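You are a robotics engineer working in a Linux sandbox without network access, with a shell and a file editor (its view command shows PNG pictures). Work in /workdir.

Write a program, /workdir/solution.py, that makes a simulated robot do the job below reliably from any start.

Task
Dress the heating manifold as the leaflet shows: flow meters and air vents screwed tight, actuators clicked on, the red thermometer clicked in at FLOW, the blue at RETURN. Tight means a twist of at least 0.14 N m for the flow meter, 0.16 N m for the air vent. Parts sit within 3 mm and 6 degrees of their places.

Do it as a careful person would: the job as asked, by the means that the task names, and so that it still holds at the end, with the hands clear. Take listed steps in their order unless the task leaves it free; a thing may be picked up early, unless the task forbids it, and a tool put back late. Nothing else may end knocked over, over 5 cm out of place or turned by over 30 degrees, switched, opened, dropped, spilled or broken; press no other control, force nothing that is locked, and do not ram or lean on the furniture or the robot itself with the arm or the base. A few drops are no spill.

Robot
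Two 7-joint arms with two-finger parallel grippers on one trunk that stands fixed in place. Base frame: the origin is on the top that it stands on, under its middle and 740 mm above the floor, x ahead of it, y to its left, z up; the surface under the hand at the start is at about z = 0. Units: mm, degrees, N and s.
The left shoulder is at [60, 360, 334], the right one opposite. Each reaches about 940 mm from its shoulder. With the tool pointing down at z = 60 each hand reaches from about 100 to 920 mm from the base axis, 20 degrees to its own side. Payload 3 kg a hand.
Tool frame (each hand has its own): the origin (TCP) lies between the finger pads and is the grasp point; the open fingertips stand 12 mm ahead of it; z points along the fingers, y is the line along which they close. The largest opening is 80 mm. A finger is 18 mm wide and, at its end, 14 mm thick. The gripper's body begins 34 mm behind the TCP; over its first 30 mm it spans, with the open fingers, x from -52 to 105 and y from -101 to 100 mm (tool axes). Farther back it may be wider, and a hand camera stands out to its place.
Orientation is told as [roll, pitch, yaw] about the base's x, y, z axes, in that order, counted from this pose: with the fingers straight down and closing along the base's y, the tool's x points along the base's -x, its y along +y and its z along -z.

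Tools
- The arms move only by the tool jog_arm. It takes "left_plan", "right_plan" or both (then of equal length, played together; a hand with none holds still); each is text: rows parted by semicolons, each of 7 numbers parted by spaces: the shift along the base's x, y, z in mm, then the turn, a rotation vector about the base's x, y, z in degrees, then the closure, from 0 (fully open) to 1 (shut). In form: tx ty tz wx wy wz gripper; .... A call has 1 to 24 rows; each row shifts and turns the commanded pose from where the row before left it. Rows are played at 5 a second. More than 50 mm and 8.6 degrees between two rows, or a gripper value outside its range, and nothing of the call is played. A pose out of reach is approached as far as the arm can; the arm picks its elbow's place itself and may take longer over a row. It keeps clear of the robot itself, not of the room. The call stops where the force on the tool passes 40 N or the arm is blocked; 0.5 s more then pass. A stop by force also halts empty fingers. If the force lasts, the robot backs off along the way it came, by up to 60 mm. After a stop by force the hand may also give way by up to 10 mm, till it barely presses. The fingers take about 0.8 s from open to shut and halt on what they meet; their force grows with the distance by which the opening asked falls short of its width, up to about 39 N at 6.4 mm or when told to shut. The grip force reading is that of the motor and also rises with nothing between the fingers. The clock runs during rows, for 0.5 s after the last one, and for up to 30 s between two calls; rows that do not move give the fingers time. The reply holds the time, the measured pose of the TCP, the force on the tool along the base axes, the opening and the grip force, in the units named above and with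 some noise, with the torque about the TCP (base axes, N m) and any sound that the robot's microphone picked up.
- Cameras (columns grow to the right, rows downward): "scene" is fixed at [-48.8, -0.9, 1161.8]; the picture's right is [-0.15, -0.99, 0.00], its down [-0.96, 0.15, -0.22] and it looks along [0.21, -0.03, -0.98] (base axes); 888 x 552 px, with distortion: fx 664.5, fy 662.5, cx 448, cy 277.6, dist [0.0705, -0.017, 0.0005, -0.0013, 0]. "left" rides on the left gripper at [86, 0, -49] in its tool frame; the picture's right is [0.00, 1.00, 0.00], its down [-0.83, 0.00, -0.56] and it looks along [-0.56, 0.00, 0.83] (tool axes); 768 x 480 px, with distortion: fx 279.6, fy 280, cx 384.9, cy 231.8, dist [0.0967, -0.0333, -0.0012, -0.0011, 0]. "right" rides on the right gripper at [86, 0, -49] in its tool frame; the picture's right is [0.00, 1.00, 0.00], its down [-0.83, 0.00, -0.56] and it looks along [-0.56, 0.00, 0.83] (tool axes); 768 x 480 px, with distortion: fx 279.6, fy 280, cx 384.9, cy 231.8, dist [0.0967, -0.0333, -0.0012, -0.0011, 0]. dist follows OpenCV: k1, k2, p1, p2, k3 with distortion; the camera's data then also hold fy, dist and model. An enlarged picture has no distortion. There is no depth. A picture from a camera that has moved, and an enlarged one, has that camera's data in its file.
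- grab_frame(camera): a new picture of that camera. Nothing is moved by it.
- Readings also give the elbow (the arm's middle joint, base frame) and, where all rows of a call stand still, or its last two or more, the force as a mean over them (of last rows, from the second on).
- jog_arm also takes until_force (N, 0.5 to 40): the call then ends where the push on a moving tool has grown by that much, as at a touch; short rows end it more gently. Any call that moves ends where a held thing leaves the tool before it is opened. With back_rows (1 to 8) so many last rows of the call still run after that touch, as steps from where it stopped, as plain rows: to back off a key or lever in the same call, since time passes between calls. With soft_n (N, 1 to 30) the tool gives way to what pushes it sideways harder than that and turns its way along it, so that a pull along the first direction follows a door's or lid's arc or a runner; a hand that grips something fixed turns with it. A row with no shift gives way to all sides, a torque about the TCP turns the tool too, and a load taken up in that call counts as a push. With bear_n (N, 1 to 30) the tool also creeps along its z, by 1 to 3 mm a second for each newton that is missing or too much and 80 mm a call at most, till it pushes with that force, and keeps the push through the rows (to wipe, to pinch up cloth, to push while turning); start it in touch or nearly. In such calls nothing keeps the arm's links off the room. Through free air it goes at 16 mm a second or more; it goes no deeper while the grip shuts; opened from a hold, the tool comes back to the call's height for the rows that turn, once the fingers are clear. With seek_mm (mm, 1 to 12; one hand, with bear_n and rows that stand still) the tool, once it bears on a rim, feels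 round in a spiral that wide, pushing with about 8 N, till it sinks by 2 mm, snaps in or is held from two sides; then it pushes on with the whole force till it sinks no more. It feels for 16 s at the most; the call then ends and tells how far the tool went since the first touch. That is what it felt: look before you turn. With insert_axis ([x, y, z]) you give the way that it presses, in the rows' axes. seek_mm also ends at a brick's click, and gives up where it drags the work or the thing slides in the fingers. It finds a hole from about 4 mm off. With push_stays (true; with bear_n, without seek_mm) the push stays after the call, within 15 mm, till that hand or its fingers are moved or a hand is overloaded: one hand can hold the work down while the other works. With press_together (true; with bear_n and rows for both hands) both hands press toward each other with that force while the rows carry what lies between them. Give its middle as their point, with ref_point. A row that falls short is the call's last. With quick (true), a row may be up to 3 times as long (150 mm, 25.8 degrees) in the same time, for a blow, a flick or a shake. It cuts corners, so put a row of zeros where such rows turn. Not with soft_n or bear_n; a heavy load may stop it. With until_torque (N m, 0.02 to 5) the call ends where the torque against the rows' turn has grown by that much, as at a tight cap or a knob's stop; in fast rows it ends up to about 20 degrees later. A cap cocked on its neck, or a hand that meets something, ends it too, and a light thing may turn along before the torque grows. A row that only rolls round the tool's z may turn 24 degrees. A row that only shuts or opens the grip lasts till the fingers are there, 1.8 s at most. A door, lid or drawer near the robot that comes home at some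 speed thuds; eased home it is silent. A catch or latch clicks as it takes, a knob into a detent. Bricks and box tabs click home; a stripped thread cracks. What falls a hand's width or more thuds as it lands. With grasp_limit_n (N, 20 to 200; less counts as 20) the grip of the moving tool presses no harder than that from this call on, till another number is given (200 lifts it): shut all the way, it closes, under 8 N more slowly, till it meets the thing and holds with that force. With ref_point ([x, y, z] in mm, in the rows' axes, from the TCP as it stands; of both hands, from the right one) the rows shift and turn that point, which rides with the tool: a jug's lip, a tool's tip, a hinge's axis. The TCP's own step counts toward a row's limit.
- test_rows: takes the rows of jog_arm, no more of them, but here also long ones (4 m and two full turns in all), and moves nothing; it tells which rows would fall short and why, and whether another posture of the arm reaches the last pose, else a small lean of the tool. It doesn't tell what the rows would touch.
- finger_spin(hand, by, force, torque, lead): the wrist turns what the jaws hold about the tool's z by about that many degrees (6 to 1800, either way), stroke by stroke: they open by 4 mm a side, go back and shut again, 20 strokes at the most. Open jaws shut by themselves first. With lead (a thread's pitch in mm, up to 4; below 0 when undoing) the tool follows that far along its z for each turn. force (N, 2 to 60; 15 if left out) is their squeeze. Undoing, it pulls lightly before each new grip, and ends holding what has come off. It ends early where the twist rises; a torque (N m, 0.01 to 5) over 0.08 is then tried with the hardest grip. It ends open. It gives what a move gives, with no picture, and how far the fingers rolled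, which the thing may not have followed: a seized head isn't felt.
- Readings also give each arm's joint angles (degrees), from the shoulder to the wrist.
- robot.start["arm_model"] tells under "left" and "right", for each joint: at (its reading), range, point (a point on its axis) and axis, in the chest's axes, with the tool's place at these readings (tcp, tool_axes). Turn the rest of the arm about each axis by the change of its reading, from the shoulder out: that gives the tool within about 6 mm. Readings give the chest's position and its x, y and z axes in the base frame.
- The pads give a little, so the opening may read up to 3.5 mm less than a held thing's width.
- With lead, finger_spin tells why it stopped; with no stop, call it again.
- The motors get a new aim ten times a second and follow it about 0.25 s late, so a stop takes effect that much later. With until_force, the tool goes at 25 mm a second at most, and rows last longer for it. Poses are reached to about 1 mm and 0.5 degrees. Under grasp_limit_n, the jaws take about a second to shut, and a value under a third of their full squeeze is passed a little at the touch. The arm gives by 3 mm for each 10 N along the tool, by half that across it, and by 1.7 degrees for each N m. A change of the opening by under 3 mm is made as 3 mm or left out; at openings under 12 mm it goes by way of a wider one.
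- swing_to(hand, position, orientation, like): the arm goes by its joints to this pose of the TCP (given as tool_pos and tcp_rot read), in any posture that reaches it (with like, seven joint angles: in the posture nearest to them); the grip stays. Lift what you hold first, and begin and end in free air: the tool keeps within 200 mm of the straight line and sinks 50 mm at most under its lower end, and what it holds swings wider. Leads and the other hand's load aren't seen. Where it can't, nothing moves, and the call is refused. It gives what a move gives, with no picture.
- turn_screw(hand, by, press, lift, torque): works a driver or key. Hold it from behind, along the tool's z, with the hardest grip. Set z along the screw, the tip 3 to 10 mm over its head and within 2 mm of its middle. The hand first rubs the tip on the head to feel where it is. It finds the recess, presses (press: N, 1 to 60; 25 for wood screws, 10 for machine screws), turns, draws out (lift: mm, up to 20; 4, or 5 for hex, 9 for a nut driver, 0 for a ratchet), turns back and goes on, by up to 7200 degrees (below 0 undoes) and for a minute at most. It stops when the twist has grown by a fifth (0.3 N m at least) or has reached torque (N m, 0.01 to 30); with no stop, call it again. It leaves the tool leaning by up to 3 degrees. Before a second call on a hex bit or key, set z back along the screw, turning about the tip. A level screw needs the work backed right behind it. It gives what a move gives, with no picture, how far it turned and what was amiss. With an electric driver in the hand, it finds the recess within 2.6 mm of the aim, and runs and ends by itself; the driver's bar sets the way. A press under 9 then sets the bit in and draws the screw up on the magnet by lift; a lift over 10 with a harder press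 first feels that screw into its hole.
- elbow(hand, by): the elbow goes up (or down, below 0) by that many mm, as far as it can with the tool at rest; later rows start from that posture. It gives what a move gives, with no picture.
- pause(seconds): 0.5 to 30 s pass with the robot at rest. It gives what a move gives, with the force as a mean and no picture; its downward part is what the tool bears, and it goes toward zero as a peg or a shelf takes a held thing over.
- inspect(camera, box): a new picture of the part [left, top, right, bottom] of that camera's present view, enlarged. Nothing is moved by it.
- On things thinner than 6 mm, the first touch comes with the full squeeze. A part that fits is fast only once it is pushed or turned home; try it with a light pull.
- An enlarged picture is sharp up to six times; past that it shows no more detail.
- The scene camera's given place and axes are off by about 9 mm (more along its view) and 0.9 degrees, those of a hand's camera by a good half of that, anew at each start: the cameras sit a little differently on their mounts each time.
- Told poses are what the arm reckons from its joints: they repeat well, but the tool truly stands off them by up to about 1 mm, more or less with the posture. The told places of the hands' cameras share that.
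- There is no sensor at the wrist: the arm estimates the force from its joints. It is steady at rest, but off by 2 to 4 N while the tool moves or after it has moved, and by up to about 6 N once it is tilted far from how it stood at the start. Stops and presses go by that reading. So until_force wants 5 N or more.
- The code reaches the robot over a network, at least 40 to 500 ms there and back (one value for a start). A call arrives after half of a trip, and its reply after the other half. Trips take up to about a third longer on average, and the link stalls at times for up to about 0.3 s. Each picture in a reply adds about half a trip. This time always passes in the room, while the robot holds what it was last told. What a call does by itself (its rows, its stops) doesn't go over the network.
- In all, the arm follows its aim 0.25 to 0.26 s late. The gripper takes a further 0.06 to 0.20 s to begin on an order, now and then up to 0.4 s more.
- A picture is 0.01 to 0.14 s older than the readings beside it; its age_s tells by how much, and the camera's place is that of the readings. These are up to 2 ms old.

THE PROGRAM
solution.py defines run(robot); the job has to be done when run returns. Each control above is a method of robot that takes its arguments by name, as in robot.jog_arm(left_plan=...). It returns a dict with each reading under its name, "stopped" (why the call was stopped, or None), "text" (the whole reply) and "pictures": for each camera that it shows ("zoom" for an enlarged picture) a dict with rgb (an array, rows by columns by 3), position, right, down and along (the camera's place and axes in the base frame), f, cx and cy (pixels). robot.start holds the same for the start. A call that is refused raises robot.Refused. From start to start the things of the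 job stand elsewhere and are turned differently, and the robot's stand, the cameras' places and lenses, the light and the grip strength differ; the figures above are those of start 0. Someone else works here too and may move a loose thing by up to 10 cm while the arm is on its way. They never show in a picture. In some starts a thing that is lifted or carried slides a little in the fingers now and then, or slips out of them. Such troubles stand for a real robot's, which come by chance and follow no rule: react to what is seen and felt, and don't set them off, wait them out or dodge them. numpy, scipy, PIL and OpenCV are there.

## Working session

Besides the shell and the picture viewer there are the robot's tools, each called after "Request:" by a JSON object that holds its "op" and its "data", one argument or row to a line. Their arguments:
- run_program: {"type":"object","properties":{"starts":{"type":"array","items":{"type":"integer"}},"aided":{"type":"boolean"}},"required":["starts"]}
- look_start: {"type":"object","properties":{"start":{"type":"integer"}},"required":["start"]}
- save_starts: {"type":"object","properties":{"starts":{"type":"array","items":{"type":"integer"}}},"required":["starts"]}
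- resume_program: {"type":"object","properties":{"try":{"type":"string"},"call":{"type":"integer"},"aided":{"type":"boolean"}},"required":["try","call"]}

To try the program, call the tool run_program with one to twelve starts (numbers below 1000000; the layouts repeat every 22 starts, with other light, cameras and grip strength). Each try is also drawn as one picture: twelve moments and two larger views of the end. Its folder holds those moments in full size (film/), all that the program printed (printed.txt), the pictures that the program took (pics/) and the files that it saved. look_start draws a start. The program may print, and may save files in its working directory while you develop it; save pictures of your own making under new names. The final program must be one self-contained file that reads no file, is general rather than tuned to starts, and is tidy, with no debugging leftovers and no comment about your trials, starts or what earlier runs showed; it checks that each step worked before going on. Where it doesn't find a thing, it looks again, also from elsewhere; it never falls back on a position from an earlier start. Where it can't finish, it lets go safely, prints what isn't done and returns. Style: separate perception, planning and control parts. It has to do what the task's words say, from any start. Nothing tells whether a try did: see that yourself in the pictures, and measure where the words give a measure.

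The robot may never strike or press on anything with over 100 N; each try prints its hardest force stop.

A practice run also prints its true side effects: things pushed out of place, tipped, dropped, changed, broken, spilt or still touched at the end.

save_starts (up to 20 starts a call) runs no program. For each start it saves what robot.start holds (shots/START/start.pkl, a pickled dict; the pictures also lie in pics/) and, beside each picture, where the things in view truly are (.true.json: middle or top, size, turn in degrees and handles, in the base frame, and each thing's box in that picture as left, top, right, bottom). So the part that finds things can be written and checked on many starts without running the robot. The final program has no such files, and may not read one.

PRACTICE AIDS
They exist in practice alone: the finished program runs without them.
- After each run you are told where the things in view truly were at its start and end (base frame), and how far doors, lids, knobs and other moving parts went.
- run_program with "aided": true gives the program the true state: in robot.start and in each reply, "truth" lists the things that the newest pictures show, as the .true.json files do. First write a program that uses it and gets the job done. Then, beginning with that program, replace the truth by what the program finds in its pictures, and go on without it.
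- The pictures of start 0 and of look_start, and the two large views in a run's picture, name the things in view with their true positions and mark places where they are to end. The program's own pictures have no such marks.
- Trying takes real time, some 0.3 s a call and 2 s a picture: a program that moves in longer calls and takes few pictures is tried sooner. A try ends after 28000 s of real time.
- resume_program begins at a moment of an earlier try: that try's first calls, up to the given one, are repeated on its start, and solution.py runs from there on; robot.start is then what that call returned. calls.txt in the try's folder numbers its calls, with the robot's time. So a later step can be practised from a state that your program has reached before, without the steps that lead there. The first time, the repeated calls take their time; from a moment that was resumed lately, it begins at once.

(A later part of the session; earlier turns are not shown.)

```bash
cd /workdir && cat src/20_view.py src/30_find.py
```

```text
# ======================================================================================
# Perception
# ======================================================================================


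class Camera:
    """What is learnt about a hand camera: its error on the mount and the colour that the table has for it."""

    def __init__(self):
        self.error = Pose(np.zeros(3))
        self.table = None


class View:
    """One picture, the camera's place and the known solids that may hide things in it."""

    def __init__(self, picture, camera, screens=()):
        self.rgb, self.camera, self.screens = picture["rgb"], camera, list(screens)
        axes = np.transpose([picture["right"], picture["down"], picture["along"]])
        self.told = Pose(picture["position"], Rotation.from_matrix(axes).as_matrix())
        self.focal = np.array([picture["f"], picture.get("fy", picture["f"])])
        self.centre = np.array([picture["cx"], picture["cy"]])
        self.lens = np.array(picture.get("dist", np.zeros(5)), float)
        self.size = np.array(self.rgb.shape[1::-1])
        self.smoothed = {}

    @property
    def pose(self):
        return self.told * self.camera.error

    def image(self, local):
        """Pixels of points that are given in the camera's frame."""
        depth = np.maximum(local[..., 2], 1.0)
        x, y = local[..., 0] / depth, local[..., 1] / depth
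        k1, k2, p1, p2, k3 = self.lens
        r2 = np.minimum(x * x + y * y, 2.6)
        gain = 1 + r2 * (k1 + r2 * (k2 + r2 * k3))
        bent = [x * gain + 2 * p1 * x * y + p2 * (r2 + 2 * x * x), y * gain + 2 * p2 * x * y + p1 * (r2 + 2 * y * y)]
        return np.stack(bent, -1) * self.focal + self.centre

    def rays(self, pixels):
        matrix = np.array([[self.focal[0], 0, self.centre[0]], [0, self.focal[1], self.centre[1]], [0, 0, 1]])
        flat = cv2.undistortPoints(np.reshape(pixels, (-1, 1, 2)).astype(float), matrix, self.lens)[:, 0]
        return np.c_[flat, np.ones(len(flat))] @ self.pose.R.T

    def on_level(self, pixels, z):
        rays = self.rays(pixels)
        return self.pose.p + rays * ((z - self.pose.p[2]) / np.minimum(rays[:, 2:], -1e-6))

    def scale(self, point):
        """Pixels to the millimetre at a point."""
        return self.focal[0] / max(self.pose.local(point)[2], 1.0)

    def behind(self, solids):
        """The same picture, with more things that may hide parts of it."""
        view = copy.copy(self)
        view.screens = self.screens + list(solids)
        vars(view).pop("depth", None)
        return view

    @cached_property
    def depth(self):
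        """How far the sight is free, at every fourth pixel."""
        columns, rows = (np.arange(2, size, 4) for size in self.size)
        rays, free = self.rays(grid(rows, columns)[:, ::-1]), np.full(len(rows) * len(columns), 1e4)
        for solid in self.screens:
            free = np.minimum(free, solid.first_hit(self.pose.p, rays))
        return cv2.erode(free.reshape(len(rows), -1).astype(np.float32), np.ones((3, 3)))

    def look(self, points):
        """The pixels of points, and whether each is in sight."""
        local = self.pose.local(points)
        pixels = self.image(local)
        cell = np.clip(pixels, 0, self.size - 1).astype(int) // 4
        inside = np.all((pixels > 5) & (pixels < self.size - 6), -1) & (local[..., 2] > 20)
        return pixels, inside & (local[..., 2] < self.depth[cell[..., 1], cell[..., 0]] + 6)

    def tones(self, blur):
        """Logarithms of brightness, of red over green and of green over blue."""
        blur = round(max(blur, 0.6) * 2) / 2
        if blur not in self.smoothed:
            mix = np.array([[0.2, 0.4, 0.1], [1, -1, 0], [0, 1, -1]], np.float32)
            self.smoothed[blur] = cv2.GaussianBlur(np.log(self.rgb + np.float32(12)) @ mix.T, (0, 0), blur)
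        return self.smoothed[blur]

    @cached_property
    def colours(self):
        """For each pixel, how much it looks like BRASS, RED, BLUE and PALE; the table is the reference."""
        red, yellow = np.moveaxis(self.tones(1)[..., 1:] - self.camera.table, -1, 0)
        is_red, is_blue = ramp(red - 0.3 * yellow, 0.2, 0.45), ramp(red + yellow, -0.7, -0.95)
        is_brass = ramp(yellow, 0.12, 0.35) * (1 - is_red)
        is_pale = ramp(red + yellow, -0.1, -0.25) * (1 - is_blue) * (1 - is_red)
        return np.dstack([is_brass, is_red, is_blue, is_pale]).astype(np.float32)


def sample(image, pixels):
    flat = pixels.reshape(-1, pixels.shape[-2], 2).astype(np.float32)
    values = cv2.remap(image, flat, None, cv2.INTER_LINEAR, borderMode=cv2.BORDER_REPLICATE)
    return values.reshape(*pixels.shape[:-1], -1)


def learn_table(camera, views):
    """Most of the ground in front of the robot is bare table."""
    ground = grid(np.arange(150, 600, 10), np.arange(-550, 550, 10), [0])
    tones = []
    for view in views:
        pixels, seen = view.look(ground)
        tones.append(sample(view.tones(1), pixels)[seen, 1:])
    camera.table = np.median(np.vstack(tones), 0)


def across(view, points, tangents):
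    """Unit vectors in the picture at right angles to an outline."""
    ahead, here = (view.image(view.pose.local(p)) for p in (points + 0.1 * tangents, points))
    return unit(ahead - here)[:, ::-1] * [1, -1]


def match_edges(view, shape, pose, reach):
    """Pairs points of a shape's outline with the nearest clear edges in the picture."""
    scale = view.scale(pose.at(shape.height / 2))
    points, tangents = shape.edges(pose, view.pose.p, max(1.0, 1.5 / scale))
    pixels, seen = view.look(points)
    if seen.sum() < 10:
        return None
    points, pixels, normals = points[seen], pixels[seen], across(view, points[seen], tangents[seen])
    reach = max(reach * scale, 1.0)
    steps = np.arange(-np.ceil(2 * reach) - 2, np.ceil(2 * reach) + 3) / 2
    line = pixels[:, None] + normals[:, None] * steps[:, None]
    beside = normals[:, None, ::-1] * [1, -1] * max(0.4 * scale, 0.7)
    tones = view.tones(min(0.4 * scale, 1.5))
    profile = sum(sample(tones, line + side * beside) for side in (-1, 0, 1)) / 3
    slope = np.linalg.norm(profile[:, 2:] - profile[:, :-2], axis=2)
    before, here, after, steps = slope[:, :-2], slope[:, 1:-1], slope[:, 2:], steps[2:-2]
    merit = np.minimum(here, 0.3) * ((here > before) & (here >= after)) * np.exp(-(steps / reach) ** 2)
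    best = np.arange(len(points)), merit.argmax(1)
    bend = np.minimum(before[best] - 2 * here[best] + after[best], -1e-9)
    found = pixels + normals * (steps[best[1]] + 0.25 * (before[best] - after[best]) / bend)[:, None]
    clear = merit[best] > 0.012
    return pose.local(points[clear]), normals[clear], found[clear], reach


def fit(arrange, spreads, reaches):
    """Finds the numbers with which outlines lie best on the edges in their pictures.

    arrange(numbers) lists (view, shape, pose); the numbers start at zero and are expected within spreads."""
    spreads, numbers = np.array(spreads, float), np.zeros(len(spreads))
    for reach in reaches:
        matches = [match_edges(*sighting, reach) for sighting in arrange(numbers)]

        def misses(trial):
            rows = [np.zeros(0)]
            for (view, _, pose), match in zip(arrange(trial), matches):
                if match:
                    points, normals, found, pixels = match
                    rows.append(np.sum((view.image(view.pose.local(pose(points))) - found) * normals, 1) / pixels)
            return np.concatenate(rows) * 2.5

        miss = misses(numbers)
        slopes = np.column_stack([(misses(numbers + step) - miss) / 0.01 for step in np.diag(spreads) * 0.01])
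        change = np.zeros(len(spreads))
        for _ in range(4):
            weighted = slopes.T / (1 + (miss + slopes @ change) ** 2) / 10
            change = -np.linalg.solve(weighted @ slopes + np.eye(len(change)), weighted @ miss + numbers / spreads)
        numbers = numbers + change * spreads
    return numbers


def flat_pose(x, y, heading):
    return Pose([x, y, 0], turn(heading * UP))


def find_manifold(views):
    """Slides the pattern of brass fittings and bare steel over the pictures."""
    plain = Manifold(Pose(-Manifold.MIDDLE * [1, 1, 0]))
    brass = np.array([pose.at(shape.height / 2) for shape, pose in plain.fittings])
    steel = plain.pose(grid([plain.RETURN, plain.FLOW], [25, -25, -75, -125, -185], [plain.BAR]))
    xs, ys = np.arange(0, 720, 3.0), np.arange(-600, 600, 3.0)
    maps = []
    for colour, level in ((BRASS, brass[0, 2]), (PALE, plain.BAR)):
        looks = [(view, *view.look(grid(xs, ys, [level]).reshape(len(xs), -1, 3))) for view in views]
        total = sum(sample(view.colours, pixels)[..., colour] * seen for view, pixels, seen in looks)
        maps.append(cv2.GaussianBlur(total / (sum(seen for *_, seen in looks) + 0.1), (0, 0), 1.5).astype(np.float32))
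    best = (0.0, None)
    for heading in span(60, 3):
        score = 1.0
        for image, points in zip(maps, (brass, steel)):
            shifts = np.round(flat_pose(0, 0, heading)(points)[:, :2] / 3).astype(int)
            score = score * sum(np.roll(image, -shift, (0, 1)) for shift in shifts) / len(shifts)
        i, j = np.unravel_index(score.argmax(), score.shape)
        if score[i, j] > best[0]:
            best = (score[i, j], flat_pose(xs[i], ys[j], heading) * plain.pose)
    return Manifold(best[1]) if best[0] > 0.3 else None


def align_view(view, manifold):
    """The shift of the manifold over the table with which its fittings look most like brass in one view."""
    shifts = grid(span(18, 1.5), span(18, 1.5), [0])
    score = np.zeros(len(shifts))
    for shape, pose in manifold.fittings:
        points, _, areas = shape.skin(pose, view.pose.p, 4.0)
        pixels, seen = view.look(points + shifts[:, None])
        score += (sample(view.colours, pixels)[..., BRASS] * seen) @ areas
    return shifts[score.argmax()]


def calibrate(camera, views, manifold):
    """Finds the error of one camera's mount together with the manifold's exact pose."""
    feet = np.array([pose.p for _, pose in manifold.fittings])
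    views = [view for view in views if view.look(feet + 10 * UP)[1].sum() >= 4]
    targets = [unit(view.pose.local(feet + align_view(view, manifold))) for view in views]
    spreads = np.array([10, 10, 3, 6, 6, 6, 0.7, 0.7, 0.7])

    def arrange(numbers):
        camera.error = Pose(numbers[3:6], turn(numbers[6:]))
        return Manifold(manifold.pose * flat_pose(*numbers[:3]))

    def misses(numbers):
        points = np.array([pose.p for _, pose in arrange(numbers).fittings])
        rows = [(unit(view.pose.local(points)) - target).ravel() * 100 for view, target in zip(views, targets)]
        return np.concatenate([*rows, numbers / spreads])

    rough = least_squares(misses, np.zeros(len(spreads)), loss="soft_l1").x

    def sightings(numbers):
        fittings = arrange(rough + numbers).fittings
        return [(view, shape, pose) for view in views for shape, pose in fittings]

    return arrange(rough + fit(sightings, spreads, (3, 2.5, 2, 1.5, 1, 0.7, 0.7)))


def find_leaflet(views, manifold):
    """The leaflet stands behind the manifold, more or less to one side."""
    usual = manifold.pose * Leaflet.USUAL
    ys = span(600, 2)
    strip = usual(grid([0], ys, [10, 25, 40, 55]).reshape(len(ys), -1, 3))
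    looks = [(view, *view.look(strip)) for view in views]
    pale = sum(np.sum((sample(view.colours, pixels)[..., PALE] - 0.5) * seen, 1) for view, pixels, seen in looks)
    pale /= sum(seen.sum(1) for *_, seen in looks) + 0.1
    rough = usual * Pose(EY * ys[np.convolve(pale, np.ones(int(Leaflet.width / 2)), "same").argmax()])

    def place(numbers):
        return rough.turned(turn(numbers[2] * UP), rough.p).shifted([*numbers[:2], 0])

    return place(fit(lambda numbers: [(view, Leaflet, place(numbers)) for view in views], (10, 10, 3), (12, 8, 5, 3)))


LIKELY = 0.45
IN_PLACE = np.zeros((1, 3))


def colour_match(view, kind, pose, shifts):
    """For each shift of a pose: how well the part's faces have their colours, and how much of them is in sight."""
    points, colours, areas = kind.skin(pose, view.pose.p, 3.5)
    pixels, seen = view.look(points + shifts[:, None])
    agree = np.take_along_axis(sample(view.colours, pixels), colours[None, :, None], 2)[..., 0]
    weights = seen * areas / np.sqrt(np.bincount(colours, areas))[colours]
    return np.sum(agree * weights, 1) / (weights.sum(1) + 1e-6), seen @ areas / areas.sum()


def edge_match(view, kind, pose, shifts, tolerance):
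    """For each shift of a pose: how much of the part's outline lies on edges of the picture."""
    points, tangents = kind.edges(pose, view.pose.p, 3.5)
    pixels, seen = view.look(points + shifts[:, None])
    scale = view.scale(kind.middle(pose))
    blur = max(tolerance * scale, 1.0)
    normals = across(view, points, tangents) * 1.3 * blur
    tones = view.tones(blur * 0.8)
    over, along = (np.linalg.norm(sample(tones, pixels + way) - sample(tones, pixels - way), axis=2)
                   for way in (normals, normals[:, ::-1] * [1, -1]))
    flat = pixels[len(shifts) // 2] / scale
    weights = seen / np.sum(ramp(np.linalg.norm(flat - flat[:, None], axis=2), 3, 0), 1)
    return np.sum(ramp(over - 2 * along, 0.01, 0.1) * weights, 1) / (weights.sum(1) + 1e-6)


def likeness(view, kind, pose, shifts=IN_PLACE, tolerance=0.7):
    """For each shift of a pose: how well the picture shows the part there (0 to 1), and how much of it is in sight."""
    colour, in_sight = colour_match(view, kind, pose, shifts)
    return np.sqrt(colour * edge_match(view, kind, pose, shifts, tolerance)), in_sight


def best_views(views, kind, pose, count):
    """The views that show most of a part, and show it largest."""
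    probes = pose(grid([-kind.radius, kind.radius], [-kind.radius, kind.radius], [0.3, 0.9]) * [0.7, 0.7, kind.height])
    merits = []
    for view in views:
        steep = unit(view.pose.p - pose.p)[2]
        merits.append(view.look(probes)[1].mean() ** 3 * view.scale(pose.p) * ramp(steep, 0.2, 0.8))
    return [views[i] for i in np.argsort(merits)[::-1][:count] if merits[i] > 0.25 * max(merits) > 0]


def judge(views, kind, pose, shifts=IN_PLACE, tolerance=0.7):
    """The likeness over several views, for each shift."""
    if not views:
        return np.zeros(len(shifts))
    scores, weights = np.moveaxis([likeness(view, kind, pose, shifts, tolerance) for view in views], 1, 0)
    return np.sum(scores * weights ** 2, 0) / np.maximum(np.sum(weights ** 2, 0), 0.3 * len(views))


def refine(views, shape, pose, spreads, reaches, frame=np.eye(3)):
    """Fits a pose to the pictures. The spreads are those of its shift and its turn, in the axes of frame."""
    middle = pose.at(shape.height / 2)

    def place(numbers):
        return pose.turned(turn(frame @ numbers[3:]), middle).shifted(frame @ numbers[:3])

    return place(fit(lambda numbers: [(view, shape, place(numbers)) for view in views], spreads, reaches))


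def refine_resting(views, kind, pose, manifold, reaches=(2.5, 1.8, 1.2, 0.8)):
    """Fits a part that rests on the ground. Only a thermometer may lean on something at an angle of its own."""
    tilt = kind.settled(angle_between(pose.axis, UP))
    if 20 < tilt < 70:
        return refine(views, kind, pose, (4, 4, 2, 8, 8, 10), reaches)
    fitted = refine(views, kind, pose, (4, 4, 0.4, 0.4, 0.4, 10), reaches)
    return kind.resting(manifold.ground(kind.middle(fitted)), heading_of(fitted.axis), tilt)


def colour_peaks(views, colour, level, size, cells):
    """The cells over which the views agree most on a colour at some height."""
    total, count = np.zeros((2, *cells.shape[:2]), np.float32)
    for view in views:
        pixels, seen = view.look(cells + level * UP)
        total += sample(view.colours, pixels)[..., colour] * seen
        count += seen
    pitch = np.linalg.norm(cells[0, 0] - cells[0, 1])
    share = cv2.GaussianBlur(total / np.maximum(count, 1), (0, 0), 0.75 * size / pitch)
    return cells[(share >= cv2.dilate(share, np.ones((7, 7)))) & (share > 0.08)]


def guesses(views, kind, tilt, manifold, cells):
    """Rough poses of what might be parts of a kind that rest at a tilt."""
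    colour, height = kind.mark
    shifts = grid(*[span(max(8, 0.7 * kind.radius), 2)] * 2, [0])
    poses = [kind.resting(np.zeros(3), heading, tilt) for heading in range(0, 360 if tilt % 180 else 1, 15)]
    for peak in colour_peaks(views, colour, poses[0].at(height)[2], kind.radius, cells):
        placed = [pose.shifted(manifold.ground(peak) - pose.at(height) * [1, 1, 0]) for pose in poses]
        chosen = best_views(views, kind, placed[0], 2)
        if judge(chosen, kind, placed[0], shifts, 2.0).max() < 0.15:
            continue
        scores = np.array([judge(chosen, kind, pose, shifts, 1.5) for pose in placed])
        best = scores.max(1)
        for i in np.argsort(best)[::-1]:
            if best[i] > max(0.3, 0.8 * best.max()) and best[i] >= max(best[i - 1], best[(i + 1) % len(best)]):
                yield placed[i].shifted(shifts[scores[i].argmax()])


def sunk_in(kind, pose, solids):
    """Whether a part would stand inside one of the solids."""
    core = pose(np.outer([kind.mark[1], 0.75 * kind.height], UP))
    return any(solid.distance(core).min() < 4 for solid in solids)


def find_parts(views, manifold, kinds, middle, reach, taken):
    """Lists (score, kind, pose) for the loose parts near a place and outside the taken room, the surest first."""
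    xs, ys = (middle[i] + span(reach[i], 3) for i in range(2))
    cells = grid(xs, ys, [0]).reshape(len(xs), len(ys), 3)
    found = []
    for kind, tilt in ((kind, tilt) for kind in kinds for tilt in (0.0, *kind.tilts)):
        for pose in guesses(views, kind, tilt, manifold, cells):
            if manifold.on_table(pose.p) and not sunk_in(kind, pose, taken):
                chosen = best_views(views, kind, pose, 4)
                pose = refine_resting(chosen, kind, pose, manifold)
                found.append((float(judge(chosen, kind, pose)[0]), kind, pose))
    kept, taken = [], list(taken)
    for score, kind, pose in sorted(found, key=lambda entry: -entry[0]):
        if score > LIKELY and not sunk_in(kind, pose, taken):
            kept.append((score, kind, pose))
            taken += [solid.moved(pose) for solid in kind.solids]
    return kept


def is_gone(views, kind, pose):
    """Whether the pictures have a good sight of a part's place and do not show it there."""
    clear = [view for view in best_views(views, kind, pose, 3)
             if likeness(view, kind, pose)[1][0] > 0.9 and view.scale(pose.p) > 0.7]
    shifts = grid(span(3, 1.5), span(3, 1.5), [0])
    return bool(clear) and max(judge([view], kind, pose, shifts).max() for view in clear) < 0.8 * LIKELY


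def locate_resting(views, kind, pose, manifold):
    """The exact pose of a part that rests about where it is expected, and how sure that is."""
    shifts = grid(span(6, 1), span(6, 1), [0])
    pose = pose.shifted(shifts[judge(views, kind, pose, shifts, 1.0).argmax()])
    pose = refine_resting(views, kind, pose, manifold, (2, 1.5, 1, 0.7, 0.5))
    return pose, float(judge(views, kind, pose, tolerance=0.5)[0])


def locate_held(view, kind, pose, tool):
    """The exact pose of a part between the fingers, where it may have slid or swung, and how sure that is.
    A grey part is told by its outline alone, since what lies behind it is often grey as well."""

    def merit(candidate, shifts, tolerance):
        colour = 1.0 if kind.mark[0] == PALE else colour_match(view, kind, candidate, shifts)[0]
        slide = np.linalg.norm(kind.middle(candidate) + shifts - kind.middle(pose), axis=1)
        return (np.sqrt(colour) * edge_match(view, kind, candidate, shifts, tolerance)
                - slide / 80 - angle_between(candidate.axis, pose.axis) / 150)

    shifts, starts = grid(span(8, 1), [0], span(11, 1)) @ tool.R.T, []
    for swing in span(20, 5):
        swung = pose.turned(turn(swing * tool.R[:, 1]), tool.p)
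        merits = merit(swung, shifts, 0.7)
        starts.append((merits.max(), swung.shifted(shifts[merits.argmax()])))
    starts = [pose] + [start for _, start in sorted(starts, key=lambda entry: -entry[0])[:4]]
    fits = [refine([view], kind, start, (3, 0.7, 3, 0.7, 4, 0.7), (2, 1.5, 1, 0.7, 0.5, 0.4), tool.R) for start in starts]
    best = max(fits, key=lambda fitted: merit(fitted, IN_PLACE, 0.3)[0])
    return best, float(edge_match(view, kind, best, IN_PLACE, 0.4)[0])


def locate_guide(view, shape, pose):
    """The shift over the table that puts a stud, a well or a fitted part where the picture shows it."""
    return refine([view], shape, pose, (1.5, 1.5, 0.1, 0.1, 0.1, 0.1), (2, 1.5, 1, 0.7, 0.5)).p - pose.p


def locate_fitted(view, kind, pose):
    """The pose of a part on its guide, where it may stand too high, and how sure that is."""
    rises = grid([0], [0], np.arange(-2, 16, 0.5))
    pose = pose.shifted(rises[judge([view], kind, pose, rises, 0.5).argmax()])
    pose = refine([view], kind, pose, (0.3, 0.3, 2, 1, 1, 0.1), (1.2, 0.8, 0.6, 0.4))
    return pose, float(judge([view], kind, pose, tolerance=0.5)[0])
```

```bash
cd /workdir && cat src/40_chain.py src/45_world.py
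```

```text
# ======================================================================================
# Planning
# ======================================================================================


class Chain:
    """Kinematics of one arm. The first three axes meet in the shoulder, the fifth and sixth in the wrist."""

    MARGIN = 4.0
    EASE = np.array([20, 20, 20, 8, 20, 15, 20])

    def __init__(self, model, chest):
        self.zero = np.array(model["at"], float)
        self.low, self.high = np.array(model["range"], float).T + [[self.MARGIN], [-self.MARGIN]]
        self.points = chest(model["point"])
        self.axes = unit(np.array(model["axis"]) @ chest.R.T)
        self.tool = chest * Pose(model["tcp"], Rotation.from_matrix(np.transpose(model["tool_axes"])).as_matrix())
        self.shoulder = self.points[0]
        self.neutral = np.array([10.0, -25.0, 0.0, 135.0, 0.0, 80.0, 0.0])

    def forward(self, q):
        """The tool's pose and each joint's point."""
        R, shift, points = np.eye(3), np.zeros(3), np.empty((7, 3))
        for i, change in enumerate(q - self.zero):
            points[i] = R @ self.points[i] + shift
            R = R @ turn(self.axes[i] * change)
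            shift = points[i] - R @ self.points[i]
        return Pose(shift, R) * self.tool, points

    def _pair(self, i, a, b, branch):
        """Turns of joints i and i + 1 that together take a to b."""
        u, v = self.axes[i], self.axes[i + 1]
        rest = np.sum(a * a, -1) - (b @ u) ** 2 - (a @ v) ** 2
        between = np.outer(b @ u, u) + np.outer(a @ v, v) + np.outer(branch * np.sqrt(rest), np.cross(u, v))
        return angle_about(u, between, b), angle_about(v, a, between)

    def _postures(self, target, rolls):
        """All postures that reach a pose of the tool with the last joint at one of the given angles."""
        shoulder, elbow, wrist, flange = self.points[[0, 3, 4, 6]]
        roll, hand_branch, arm_branch = grid(rolls, [1, -1], [1, -1]).T
        change = np.zeros((7, len(roll)))
        change[6] = roll - self.zero[6]
        motion = target * self.tool.inverse()
        R = motion.R @ turns(self.axes[6], -change[6])
        upper, lower, reach = shoulder - elbow, wrist - elbow, shoulder - motion(flange) - R @ (wrist - flange)
        with np.errstate(invalid="ignore"):
            cosine = (upper @ upper + lower @ lower - np.sum(reach * reach, 1)) / 2
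            opening = np.degrees(np.arccos(cosine / np.linalg.norm(upper) / np.linalg.norm(lower)))
            change[3] = angle_about(self.axes[3], lower, upper) - opening
            unbend = turns(self.axes[3], -change[3])
            change[4:6] = self._pair(4, np.einsum("nij,ni->nj", R, reach), unbend @ upper - lower, hand_branch)
            R = R @ turns(self.axes[5], -change[5]) @ turns(self.axes[4], -change[4]) @ unbend
            change[0:2] = self._pair(0, np.tile(self.axes[2], (len(R), 1)), R @ self.axes[2], arm_branch)
            twist = turns(self.axes[1], -change[1]) @ turns(self.axes[0], -change[0]) @ R
            change[2] = angle_about(self.axes[2], self.axes[1], twist @ self.axes[1])
            middle = (self.low + self.high) / 2
            q = (self.zero + change.T - middle + 180) % 360 - 180 + middle
            return q[np.all((q >= self.low) & (q <= self.high), 1)]

    def awkwardness(self, q):
        """Grows with the elbow's swing to the side, the wrist's twist and the nearness of a joint's limit."""
        tight = ramp(np.minimum(q - self.low, self.high - q), self.EASE, 0)
        swing = np.abs(q[..., 2]) * ramp(np.abs(q[..., 1]), -1, 10)
        return swing / 60 + np.abs(q[..., 4]) / 200 + np.sum(tight ** 2, -1)

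    def solve(self, target, near=None):
        """The easiest posture for a pose of the tool, or the one nearest to a given posture; None if out of reach."""
        rolls = np.arange(self.low[6], self.high[6], 3) if near is None else near[6] + span(45, 3)
        for _ in range(2):
            found = self._postures(target, rolls)
            if not len(found):
                return None
            q = found[np.argmin(self.awkwardness(found) if near is None else np.sum((found - near) ** 2, 1))]
            rolls = q[6] + span(3, 0.125)
        return q


@dataclass(eq=False)
class Part:
    """A part lies loose, is perched on its seat without being home, or is seated."""

    kind: Kind
    pose: Pose
    seated: bool = False
    perched: bool = False

    @property
    def solids(self):
        return [solid.moved(self.pose) for solid in self.kind.solids]

    @property
    def middle(self):
        return self.kind.middle(self.pose)


HAND_POINTS = np.vstack([solid.surface(11) for solid in HAND])


@cache
def finger_points(opening):
    return np.vstack([solid.surface(7) for solid in fingers(opening)])


def hand_points(opening):
    return np.vstack([HAND_POINTS, finger_points(opening)])


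def load_points(kind, pose):
    return pose(np.vstack([solid.surface(7) for solid in kind.solids]))


class Obstacles:
    """A set of solids, and how far points keep from them."""

    FAR = 60.0

    def __init__(self, solids):
        self.solids = solids
        self.p, self.R = (np.array([getattr(solid.pose, name) for solid in solids]) for name in "pR")
        self.half = np.array([solid.half for solid in solids])

    def gap(self, points, radii=0.0, far=FAR):
        """The least distance between the solids and balls round the points, up to far."""
        low, high = points.min(0), points.max(0)
        middle = np.einsum("ij,ijk->ik", (low + high) / 2 - self.p, self.R)
        outside = np.abs(middle) - self.half - (high - low) / 2 @ np.abs(self.R)
        bounds, least = np.linalg.norm(np.maximum(outside, 0), axis=1) - np.max(radii), far
        for i in np.argsort(bounds):
            if bounds[i] >= least or least < 0:
                break
            least = min(least, np.min(self.solids[i].distance(points) - radii))
        return least


class World:
    """Everything that is known to be on the table, and where the arms are."""

    def __init__(self, chains):
        self.chains, self.joints = chains, {}
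        self.manifold, self.leaflet, self.parts = None, None, []
        self.surveyed = False
        self.barred = {side: [] for side in HANDS}

    def furniture(self):
        if self.manifold is None:
            return list(STAND)
        leaflet = [Leaflet.solid(self.leaflet)] if self.leaflet else []
        return STAND + self.manifold.solids + leaflet

    def unknown(self):
        """Room that has to stay free until it has been looked at."""
        if self.surveyed:
            return []
        low = Solid.box((-200, 900), (-900, 900), (-50, 90))
        if self.manifold is None:
            return [low, Solid.box((590, 900), (-900, 900), (0, 280)), Solid.box((-200, 900), (-900, -520), (0, 2000))]
        return [low, Leaflet.solid((self.manifold.pose * Leaflet.USUAL).shifted(-20 * EX), wider=150)]

    def parked(self, side):
        """A folded posture high above the arm's own base, with the hand's flat side toward the wall."""
        return np.array([-5.0 if side == "left" else 5.0, -45.0, 0.0, 100.0, 0.0, 55.0, -90.0])

    def arm_solids(self, side, parked=False):
        joints = self.parked(side) if parked else self.joints[side]
        tool, points = self.chains[side].forward(joints)
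        links = [Solid.rod(a - 50 * unit(b - a), b + 50 * unit(b - a), radius)
                 for a, b, radius in ((points[0], points[3], 90), (points[3], points[4], 80))]
        pivot = 130 * direction(joints[0] + 90)
        return links + [Solid.rod(points[0] - pivot, points[0] + pivot, 65), Solid.rod(tool.at(12), tool.at(-270), 115)]

    def things(self, but=()):
        """The solids of all that stands on the table."""
        fittings = self.manifold.fittings if self.manifold else []
        return (self.furniture() + [Solid.rod(pose.p, pose.at(shape.height), shape.radius) for shape, pose in fittings]
                + [solid for part in self.parts if part not in but for solid in part.solids])

    def obstacles(self, side):
        """What one arm has to keep clear of."""
        return self.things() + self.unknown() + self.arm_solids(other(side))

    def loose(self, kind):
        return [part for part in self.parts if part.kind is kind and not part.seated]

    def missing(self):
        """The kinds of which not all parts have been found."""
        return [kind for kind in KINDS if sum(part.kind is kind for part in self.parts) < kind.count]


def other(side):
    return HANDS[1 - HANDS.index(side)]


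def arm_gap(chain, q, obstacles):
    """How far the elbow, the forearm and the wrist keep from the table and the obstacles."""
    tool, points = chain.forward(q)
    elbow, wrist = points[3], points[4]
    balls = np.vstack([np.linspace(elbow, wrist, 7), tool.at(-210), tool([40, -40, -135]), tool([40, 40, -135])])
    radii = np.array([80, 80, 75, 70, 70, 70, 65, 60, 35, 35])
    return min(obstacles.gap(balls, radii), np.min(balls[:, 2] - radii))


class Router:
    """Finds ways for one arm through free air, as postures that are joined by straight lines in joint space."""

    GAP = 15.0

    def __init__(self, world, side, body, shunned=()):
        self.chain, self.body, self.shunned = world.chains[side], body, shunned
        self.for_arm, self.for_hand = Obstacles(world.obstacles(side)), Obstacles(world.obstacles(side) + KEEP_OUT)

    def gap(self, q):
        if any(np.linalg.norm(q - posture) < 14 for posture in self.shunned):
            return -np.inf
        points = self.chain.forward(q)[0](self.body)
        return min(self.for_hand.gap(points), points[:, 2].min(), arm_gap(self.chain, q, self.for_arm))

    def _leg(self, a, b):
        """Postures along a straight leg, closer together where it passes near something; None if it is blocked."""
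        count = int(np.abs(b - a).max() / 4) + 2
        line = np.linspace(a, b, count)
        ends = [min(self.GAP, self.gap(q)) - 2 for q in (a, b)]
        stops, last, least = [], a, np.inf
        for i, q in enumerate(line[1:], 1):
            gap = self.gap(q)
            if gap < min(self.GAP, ends[0] + 2 * i, ends[1] + 2 * (count - 1 - i)):
                return None
            least = min(least, gap)
            if i == count - 1 or np.abs(q - last)[:6].max() > (60 if least >= Obstacles.FAR else 25):
                stops.append(q)
                last, least = q, np.inf
        return stops

    def _raised(self, q, height):
        """A posture like q with the tool at a height, and drawn in toward the arm's easy reach."""
        tool, shoulder = self.chain.forward(q)[0], self.chain.shoulder
        out = (tool.p - shoulder) * [1, 1, 0]
        reach = np.linalg.norm(out)
        pull = unit(out) * (np.clip(reach, 400, 480) - reach) * ramp(height, 200, 320)
        return self.chain.solve(tool.shifted(pull + max(0.0, height - tool.p[2]) * UP), q)

    def _simple_ways(self, start, goal):
        ways = [[]]
        for height in (200, 280, 380):
            first, last = self._raised(start, height), self._raised(goal, height)
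            ways += [[first], [last], [first, last]]
        ways += [[*way[:1], self.chain.neutral, *way[1:]] for way in ways[::3]]
        return [way for way in ways if all(q is not None for q in way)]

    def _explored_ways(self, start, goal):
        """Grows a tree of free legs from either end until the two meet."""
        random, trees = np.random.default_rng(0), ([[start]], [[goal]])
        for i in range(600):
            own, far = trees[i % 2], trees[1 - i % 2]
            aim = random.choice([start, goal, self.chain.neutral]) + random.normal(0, [35, 25, 20, 25, 50, 35, 50])
            path = min(own, key=lambda path: np.linalg.norm(path[-1] - aim))
            q = np.clip(path[-1] + 40 * unit(aim - path[-1]), self.chain.low, self.chain.high)
            if self.gap(q) > self.GAP and self._leg(path[-1], q):
                own.append([*path, q])
                meeting = min(far, key=lambda path: np.linalg.norm(path[-1] - q))
                if self._leg(q, meeting[-1]):
                    way = [*path[1:], q, *meeting[:0:-1]]
                    yield way[::-1] if i % 2 else way

    def route(self, start, goal):
        for way in itertools.chain(self._simple_ways(start, goal), self._explored_ways(start, goal)):
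            stops = []
            for a, b in itertools.pairwise([start, *way, goal]):
                leg = self._leg(a, b)
                if leg is None:
                    break
                stops += leg
            else:
                return stops
        return None


def camera_over(target, distance, heading, lean):
    """The tool's pose with which its camera looks at a point, leaning from straight down toward a heading."""
    R = turn(heading * UP) @ turn((angle_between(HAND_CAMERA.axis, UP) - lean) * EY) @ TOOL_DOWN
    return Pose(target - R @ HAND_CAMERA.at(distance), R)


def vantages(world, side, target, distance, heading, lean, body):
    """Postures from which a hand camera sees a point, the nearest to the wanted view first."""
    router, found = Router(world, side, body), []
    for swing, tip, back in grid([0, 30, -30, 60, -60, 90, -90], [0, 12, 25], [1, 1.25]):
        tool = camera_over(target, distance * back, heading + swing, lean + tip)
        found.append((abs(swing) / 60 + tip / 20 + (back - 1) * 3, tool))
    for _, tool in sorted(found, key=lambda entry: entry[0]):
        q = router.chain.solve(tool)
        if q is None or router.chain.awkwardness(q) > 1 or router.gap(q) < 35:
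            continue
        if min(solid.first_hit(tool(HAND_CAMERA.p), (target - tool(HAND_CAMERA.p))[None])[0]
               for solid in world.furniture()) > 0.9:
            yield q
```

```bash
cd /workdir && cat src/50_plan.py
```

```text
@dataclass(frozen=True)
class Grip:
    """Fingers across a part: its width between them, the height on its axis where they meet it, how far they lean
    from the axis (the camera goes toward the top) and how far ahead of the TCP the axis passes.
    On a lying part they may come down skewed about the vertical, to swing it into line as they shut, or rolled
    about its axis. On the table the part is let go with its axis at the tilt of release."""

    width: float
    height: float
    tilt: float = 0.0
    ahead: float = 0.0
    release: float = 0.0
    skew: float = 0.0
    roll: float = 0.0

    @cached_property
    def held(self):
        """The part's pose in the tool's frame."""
        R = turn(self.tilt * EY) @ TOOL_DOWN
        return Pose(self.height * UP - self.ahead * R[:, 2], R).inverse()

    @property
    def straddle(self):
        """The opening at which the fingers first touch the part."""
        skew = np.radians(abs(self.skew))
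        return self.width / np.cos(skew) + 18 * np.tan(skew)

    @property
    def cost(self):
        """Skewed, slanted and shallow grips are less sure."""
        slant = abs(np.sin(np.radians(2 * self.tilt))) / 4
        return (abs(self.skew) + abs(self.roll)) / 50 + slant + ramp(self.ahead, 6, 12)

    def taking(self, kind, pose, pitch=10):
        """The poses of the tool in which it may take a part."""
        if abs(pose.axis[2]) > 0.95:
            spins = () if self.skew or self.roll else range(0, 360, pitch)
        else:
            side = unit(np.cross(pose.axis, UP))
            pose = Pose(pose.p, np.column_stack([np.cross(side, pose.axis), side, pose.axis]))
            spins = (self.roll, self.roll + 180)
        tools = [pose * Pose(np.zeros(3), turn(spin * UP)) * self.held.inverse() for spin in spins]
        return [tool.turned(turn(self.skew * UP), tool.p) for tool in tools]

    def leaving(self, kind, taken, spot, heading):
        """The part's pose as it is let go at a spot, and the poses of the tool that have it there."""
        goal = kind.resting(spot, heading, self.release)
        return goal, replace(self, skew=0.0, roll=0.0).taking(kind, goal, 20)


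@dataclass(frozen=True)
class Pinch:
    """Fingers that close along a part that lies at a tilt, from one opening down to a width, with the TCP ahead of
    the part's middle and above it. A leaning thermometer rises onto its rim between them."""

    width: float
    straddle: float
    along: float
    above: float
    release: float
    cost = 0.8

    def taking(self, kind, pose):
        if abs(angle_between(pose.axis, UP) - self.release) > 15:
            return []
        heading = heading_of(pose.axis)
        tcp = kind.middle(pose) + self.along * direction(heading) + self.above * UP
        return [Pose(tcp, turn((heading + side + skew) * UP) @ turn(lean * EY) @ TOOL_DOWN)
                for side, skew, lean in grid([90, -90], [0, 12, -12], [*span(24, 6), 35, 45, 55])]

    def leaving(self, kind, taken, spot, heading):
        goal = kind.resting(spot, heading, self.release)
        return goal, [tool for tool in self.taking(kind, goal) if np.allclose(
            turn(-heading * UP) @ tool.R, turn(-heading_of(taken[0].axis) * UP) @ taken[1].R, atol=0.01)]


class Hook:
    """The lowest corner of a wide open finger, set into a ring or on top of another part to draw it over the table."""

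    straddle, cost = 75, 0.0
    TURNS = [turn(yaw * UP) @ turn(pitch * EY) @ turn(roll * EX) @ TOOL_DOWN
             for yaw, pitch, roll in grid(range(0, 360, 12), (-20, 0, 20, 35, 48), (-32, -20, -8, 8, 20, 32))]

    def taking(self, kind, pose, way):
        touch = np.r_[kind.middle(pose)[:2], load_points(kind, pose)[:, 2].max() - 4] + 5 * way
        corners = grid([-9, 9], [-54, 54], [12]) @ np.transpose(self.TURNS, (0, 2, 1))
        return [Pose(touch - tips[tips[:, 2] < tips[:, 2].min() + 1].mean(0), R) for tips, R in zip(corners, self.TURNS)]


def ground_room(lean, above, roll=0.0, width=0.0):
    """How far to draw a leaning hand back from a point so that it stays clear of the ground below that point."""
    lean, roll = np.radians(np.abs([lean, roll]))
    lowest = max(12 + 9 * np.tan(lean) + (width / 2 + 18) * np.tan(roll), 52 * np.tan(lean) - 45)
    return max(0.0, lowest - (above - 1.6) / np.cos(lean) / np.cos(roll))


def upright_grips(width, height, ground=0.0):
    """Grips on a standing part. The flattest one reaches in closest to the arms' bases, and is never held low."""
    heights = {tilt: height for tilt in (0, 15, -15, 25, -25, 35, 45)} | {55: max(height, 14.3)}
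    return [Grip(width, at, tilt, ground_room(tilt, at - ground)) for tilt, at in heights.items()]


def lying_grips(kind, width, height, tilts, release, lying=None, skews=(0,), rolls=(0,)):
    """Grips on a part that rests at a tilt, its usual one unless another is given."""
    rests = [kind.tilts[0] if lying is None else lying, release]
    above = [kind.resting(np.zeros(3), 0, rest).at(height)[2] for rest in rests]
    return [Grip(width, height, tilt, max(ground_room(rests[0] - abs(tilt), above[0], roll, width),
                                          ground_room(rests[1] - abs(tilt), above[1])), release, skew, roll)
            for skew, roll, tilt in grid(skews, rolls, tilts) if not (skew and roll)]


def cross_grips(kind, width, height, skews, rolls):
    """Grips with which a lying part is moved as it lies."""
    return lying_grips(kind, width, height, (90, -90, 70, -70, 110, -110, 130, -50, 145, -35), kind.tilts[0],
                       skews=(0, *skews, *-np.array(skews)), rolls=(0, *rolls, *-np.array(rolls)))


# Grips with which a part can be fitted, put on its foot elsewhere, and laid down elsewhere; the best come first.
FITTING = {METER: [Grip(16, 44)], VENT: [Grip(32, 37)], COLLAR: [Grip(34, 20)], RING: [Grip(33, 14)],
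           ACTUATOR: [Grip(41, 38)], **{kind: upright_grips(40, 28, 18.4) + [Grip(40, 25, 60, 3)] for kind in DIALS}}
STANDING = {METER: upright_grips(16, 44) + lying_grips(METER, 16, 42, (72, 77, 67), 0),
            VENT: upright_grips(32, 35) + lying_grips(VENT, 32, 34, (63, 55, 70), 0, rolls=(0, 15, -15)),
            ACTUATOR: upright_grips(41, 36) + lying_grips(ACTUATOR, 41, 35, (63, 55, 70), 0, rolls=(0, 15, -15)),
            COLLAR: upright_grips(34, 12) + lying_grips(COLLAR, 34, 8, (75, 65), 32, rolls=(0, 15, -15)),
            RING: upright_grips(33, 9.5) + lying_grips(RING, 33, 5.5, (75, 65), 32, rolls=(0, 15, -15)),
            RED_DIAL: [], BLUE_DIAL: []}
SHIFTING = {METER: [*cross_grips(METER, 16, 36, (20, 40, 55), ()), *cross_grips(METER, 16, 46, (20, 40), ()),
                    *cross_grips(METER, 24, 11, (20, 40), (12,)), Pinch(54, 58, 0, 4, 96.7), Pinch(54, 58, 0, 9, 96.7)],
            VENT: [*cross_grips(VENT, 32, 28, (20, 40), (12, 24)), Pinch(54, 56, 0, 2, 90), Pinch(54, 56, 0, 9, 90)],
            ACTUATOR: [*cross_grips(ACTUATOR, 41, 26, (20, 35), (12, 24)), Pinch(34, 56, 0, -6, 90),
                       *lying_grips(ACTUATOR, 41, 16, (143, 150), 95, lying=180)],
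            COLLAR: [*cross_grips(COLLAR, 34, 8, (), (15,)), Pinch(16, 22, 0, 5, 90), Pinch(16, 22, 0, 18, 90)],
            RING: [*cross_grips(RING, 33, 5.5, (), (15,)), Pinch(11, 18, 0, 5, 90), Pinch(11, 18, 0, 18, 90)],
            **{kind: [*lying_grips(kind, 40, 25, (48, -48, 30, -30, 70, -70), 48.4),
                      *(Pinch(14, 70, 22, above, 48.4) for above in (24.5, 27)),
                      *lying_grips(kind, 40, 25, (155,), 100, lying=180), Pinch(14, 24, 9, 18, 90)] for kind in DIALS}}


@dataclass(eq=False)
class Seat:
    """Where a part ends, and the shape and pose of what it goes over or into there."""

    name: str
    kind: Kind
    pose: Pose
    guide: Lathe
    base: Pose
    part: Part = None

    @property
    def mouth(self):
        """How far above its place the part meets the guide."""
        return self.base.at(self.guide.height)[2] - self.pose.p[2]

    @property
    def drop(self):
        """How far above its place the part is let go: a flow meter is longer than the fingers."""
        return 5.0 if self.kind is COLLAR else 0.0


def leaflet_steps(manifold):
    """All seats, in the leaflet's order."""
    bars = {"FLOW": manifold.FLOW, "RETURN": manifold.RETURN}

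    def row(kind, guide, bar):
        bases = [manifold.on_bar(bars[bar], y) for y in manifold.CIRCUITS]
        return [Seat(f"{kind.name} {i}", kind, base, guide, base) for i, base in enumerate(bases, 1)]

    def end(kind, guide, bar, y, height):
        return Seat(f"{kind.name} at {bar}", kind, manifold.on_bar(bars[bar], y, height), guide,
                    manifold.on_bar(bars[bar], y))

    return [*row(METER, manifold.METER_STUD, "FLOW"),
            *(end(VENT, manifold.VENT_STUD, bar, manifold.VENT_END, 0.0) for bar in bars),
            *row(COLLAR, METER, "FLOW"),
            *(end(kind, manifold.WELL, bar, manifold.WELL_END, 1.6) for kind, bar in zip((RED_DIAL, BLUE_DIAL), bars)),
            *row(RING, manifold.VALVE, "RETURN"), *row(ACTUATOR, RING, "RETURN")]


@dataclass
class Stop:
    """A pose of the tool that is reached straight down from a posture above it, with the jaws at an opening."""

    tool: Pose
    rise: float
    joints: np.ndarray
    opening: float
    cost: float

    @property
    def hover(self):
        return self.tool.shifted(self.rise * UP)


@dataclass
class Move:
    """One part is taken up and brought to a goal, where it is let go: its seat, or a better place on the table."""

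    side: str
    part: Part
    grip: Grip | Pinch | Hook
    pick: Stop
    goal: Pose
    put: Stop
    seat: Seat = None

    @property
    def held(self):
        return self.put.tool.inverse() * self.goal

    @property
    def strain(self):
        """How hard the part is to take."""
        return self.pick.cost + self.grip.cost

    @property
    def cost(self):
        return self.strain + self.put.cost


class Reach:
    """The stops that one arm has among some solids, with the other arm parked."""

    RISE = 65.0

    def __init__(self, world, side, solids):
        self.side, self.chain, self.barred = side, world.chains[side], world.barred[side]
        solids = solids + world.arm_solids(other(side), parked=True)
        self.for_arm, self.for_hand = Obstacles(solids), Obstacles(solids + KEEP_OUT)

    def _clearance(self, points, rise):
        """The gap that points keep beside things on their way down; negative if they touch something at its end."""
        if points[:, 2].min() < 1 or self.for_hand.gap(points, far=1) < 1:
            return -1.0
        return self.for_hand.gap(np.vstack([points + up * UP for up in (6, rise / 2, rise)]), far=14)

    def room(self, tool, width, rise=RISE):
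        """The gap that the hand keeps on its way down, and the widest play of its jaws; None if it touches."""
        if tool.axis[2] > -0.25 or any(tool.is_near(barred, 15, 12) for barred in self.barred):
            return None
        body = self._clearance(tool(HAND_POINTS), rise)
        for play in (14, 8, 5, 2):
            if width + play <= 80 and body > play / 3:
                room = min(body, self._clearance(tool(finger_points(round(width + play))), rise))
                if room > play / 3:
                    return room, play
        return None

    def _stop(self, tool, opening, rise, cost):
        low = self.chain.solve(tool)
        high = None if low is None else self.chain.solve(tool.shifted(rise * UP), low)
        if high is None or np.abs(high - low).max() > 35:
            return None
        gap = min(arm_gap(self.chain, q, self.for_arm) for q in (low, high))
        awkward = max(self.chain.awkwardness(q) for q in (low, high))
        if gap < 8 or awkward > 3:
            return None
        return Stop(tool, rise, high, opening, cost + awkward + ramp(gap, 30, 8) / 2 + abs(low[6] + 45) / 600)

    def stop(self, tools, width, rise=RISE):
        """The easiest stop at one of some poses of the tool, round something of a width; None if there is none."""
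        best, stride = None, len(tools) // 18 + 1
        for batch in (tools[i::stride] for i in range(stride)):
            if best and best.cost < 0.4:
                break
            free = [(ramp(room[0], 14, 2) + 4 / room[1] - 0.3, width + room[1], tool)
                    for tool in batch if (room := self.room(tool, width, rise))]
            for cost, opening, tool in sorted(free, key=lambda entry: entry[0]):
                if best and best.cost < cost + 0.15:
                    break
                stop = self._stop(tool, opening, rise, cost)
                if stop and (best is None or stop.cost < best.cost):
                    best = stop
        return best

    def free_spots(self, near):
        """Places on the table with room round them, those near a point and in easy reach first."""
        spots = grid(np.arange(180, 620, 50), np.arange(-550, 551, 50), [0])
        room = np.min([solid.distance(spots + 12 * UP) for solid in self.for_hand.solids], 0)
        reach = np.linalg.norm((spots - self.chain.shoulder)[:, :2], axis=1)
        cost = np.linalg.norm(spots - near, axis=1) / 400 + np.abs(reach - 440) / 150 + 2 * ramp(room, 130, 55)
        order = np.argsort(cost)
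        return [tuple(spot) for spot in spots[order][room[order] > 55]]


class Planner:
    """Chooses the next move toward filling a seat: fit a part, else stand one up, else shift one into the open.
    If the seat's turn has not come yet, the seats before it count as filled by then."""

    def __init__(self, world, seat, before=()):
        self.world, self.seat = world, seat
        coming = [solid for earlier in before for solid in Part(earlier.kind, earlier.pose).solids]
        gone = [part for kind in {earlier.kind for earlier in before} - {seat.kind} for part in world.loose(kind)]
        self.now = cache(lambda side, part: Reach(world, side, world.things([part])))
        self.then = cache(lambda side, part: Reach(world, side, world.things([part, *gone]) + coming))
        self.seating, self.handy = cache(self.seating), cache(self.handy)

    def seating(self, side, part, grip):
        """The stop at which an arm has a part over the seat."""
        seat = self.seat
        tools = grip.taking(seat.kind, seat.pose.shifted(seat.drop * UP), 4)
        return self.then(side, part).stop(tools, grip.width, seat.mouth - seat.drop + 48)

    def fits(self, part, pose):
        """Ways to fit a part from a pose; more slanted grips are tried only while none is easy."""
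        moves = []
        for grip in FITTING[part.kind]:
            for side in HANDS:
                pick = self.then(side, part).stop(grip.taking(part.kind, pose), grip.straddle)
                if pick and (put := self.seating(side, part, grip)):
                    moves.append(Move(side, part, grip, pick, self.seat.pose.shifted(self.seat.drop * UP), put, self.seat))
            if any(move.cost < 1.2 for move in moves):
                break
        return moves

    def picks(self, grips, part, pose, reach):
        """The easiest ways to take a part up with one of some grips, a few for each arm."""
        ways = []
        for side in HANDS:
            found = []
            for grip in sorted(grips, key=lambda grip: grip.cost):
                if sum(strain < grip.cost + 0.2 for strain, *_ in found) >= 3:
                    break
                if pick := reach(side, part).stop(grip.taking(part.kind, pose), grip.straddle):
                    found.append((pick.cost + grip.cost, side, grip, pick))
            ways += sorted(found, key=lambda entry: entry[0])[:3]
        return sorted(ways, key=lambda entry: entry[0])

    def handy(self, part, spot, heading, tilt):
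        """Whether a part that rests at a spot is easy to fit from there, or to stand up for fitting."""
        pose = part.kind.resting(spot, heading, tilt)
        if any(move.pick.cost < 1 and move.put.cost < 1.8 for move in self.fits(part, pose)):
            return True
        return tilt > 0 and any(pick.cost < 1 for *_, pick in self.picks(STANDING[part.kind], part, pose, self.then))

    def _relocations(self, grips, part, pose):
        """Ways to bring a part to a handy spot with the easiest of some grips that will do."""
        kind = part.kind
        for _, side, grip, pick in self.picks(grips, part, pose, self.now):
            reach, moves, tilt = self.now(side, part), [], kind.settled(grip.release)
            headings = range(0, 360, 45) if grip.release else (0,)
            for spot, heading in itertools.product(reach.free_spots(pose.p)[:20 if tilt else 50], headings):
                goal, tools = grip.leaving(kind, (pose, pick.tool), spot, heading)
                put = reach.stop(tools, grip.straddle)
                if put and put.cost < 1.6 and self.handy(part, spot, heading if tilt else 0, tilt):
                    moves.append(Move(side, part, grip, pick, goal, put))
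                    if put.cost < 0.7 or len(moves) == 5:
                        break
            if moves:
                return moves
        return []

    def stands(self, part, pose):
        return self._relocations(STANDING[part.kind], part, pose)

    def shifts(self, part, pose):
        return self._relocations(SHIFTING[part.kind], part, pose)

    def drags(self, part, pose):
        """Ways to draw a part to a place close by where it is easier to take."""
        kind, hook, goals = part.kind, Hook(), []
        things, body = Obstacles(self.world.things([part])), load_points(kind, pose.shifted(UP))
        for length, heading in grid((35, 60, 90), range(0, 360, 30)):
            shift = length * direction(heading)
            if things.gap(np.vstack([body + share * shift for share in (0.25, 0.5, 0.75, 1)]), far=1) > 0:
                goals.append((self.strain(part, pose.shifted(shift), 0.6) + length / 200, tuple(shift)))
        for _, shift in sorted(goal for goal in goals if goal[0] < 2)[:8]:
            moves, shift = [], np.array(shift)
            for side in HANDS:
                reach = self.now(side, part)
                tools = [tool for tool in hook.taking(kind, pose, unit(shift))
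                         if all(reach.room(tool.shifted(share * shift), hook.straddle) for share in (0, 1, 0.5))]
                pick = reach.stop(tools, hook.straddle)
                if pick and (put := reach.stop([pick.tool.shifted(shift)], hook.straddle)):
                    moves.append(Move(side, part, hook, pick, pose.shifted(shift), put))
            if moves:
                return moves
        return []

    def next_move(self, parts, fitting=True):
        """The easiest move of one of the parts in a grip. One that has to be followed by others counts as harder."""
        if not any(self.seating(side, parts[0], grip) for grip in FITTING[self.seat.kind] for side in HANDS):
            return None
        found = []
        for more, ways in ((0, self.fits), (2, self.stands), (4, self.shifts))[not fitting:]:
            if any(extra + move.strain < more + 0.5 for extra, move in found):
                break
            found += [(more, move) for part in parts for move in ways(part, part.pose)]
        return min(found, key=lambda entry: entry[0] + entry[1].cost)[1] if found else None

    def strain(self, part, pose, enough):
        """How hard a part will be to take from a pose when the seat's turn has come; less than enough is not sought."""
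        least, kind = np.inf, part.kind
        for grip, side in itertools.product(FITTING[kind] + STANDING[kind] + SHIFTING[kind], HANDS):
            if least > max(enough, grip.cost):
                pick = self.then(side, part).stop(grip.taking(kind, pose), grip.straddle)
                least = min(least, pick.cost + grip.cost) if pick else least
        return least


class Agenda:
    """Decides which part is moved next."""

    def __init__(self, world):
        self.world, self.seats, self.lasting = world, leaflet_steps(world.manifold), []

    @property
    def todo(self):
        return [seat for seat in self.seats if not seat.part]

    def _planner_for(self, kind):
        """A planner for the time at which the last part of a kind is fitted."""
        todo = self.todo
        last = max(i for i, seat in enumerate(todo) if seat.kind is kind)
        return Planner(self.world, todo[last], todo[:last])

    def _unblocking(self, part):
        """A move for the nearest loose neighbour of a part."""
        neighbours = [other for other in self.world.parts if not other.seated and other is not part]
        for other in sorted(neighbours, key=lambda other: np.linalg.norm(other.middle - part.middle)):
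            if np.linalg.norm(other.middle - part.middle) > 140:
                break
            if move := self._planner_for(other.kind).next_move([other], fitting=False):
                return move
        return None

    def _freeing(self, part):
        """A move toward freeing a part that no grip gets at: if it is not its neighbours' fault, it is dragged."""
        alone = copy.copy(self.world)
        alone.parts = [other for other in self.world.parts if other.seated or other is part]
        if Planner(alone, self.todo[0]).strain(part, part.pose, 2.5) <= 2.5 and (move := self._unblocking(part)):
            return move
        drags = self._planner_for(part.kind).drags(part, part.pose)
        return min(drags, key=lambda move: move.cost) if drags else self._unblocking(part)

    def _rescue(self):
        """A move for a part near the manifold that the parts still to be fitted would shut in."""
        for part in self.world.parts:
            near = min(solid.distance(part.middle[None])[0] for solid in self.world.manifold.bars) < 130
            if near and not part.seated and part.pose not in self.lasting:
                planner = self._planner_for(part.kind)
                if planner.strain(part, part.pose, 1.6) <= 1.6:
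                    self.lasting.append(part.pose)
                elif move := planner.next_move([part], fitting=False) or self._freeing(part):
                    return move
        return None

    def next_move(self):
        """The next move toward filling the first empty seat; None if there is none."""
        seat = self.todo[0]
        planner, parts = Planner(self.world, seat), self.world.loose(seat.kind)
        if perched := [part for part in parts if part.perched]:
            return planner.next_move(perched)
        if move := self._rescue() or (parts and planner.next_move(parts)):
            return move
        return next((move for part in parts if (move := self._freeing(part))), None)
```

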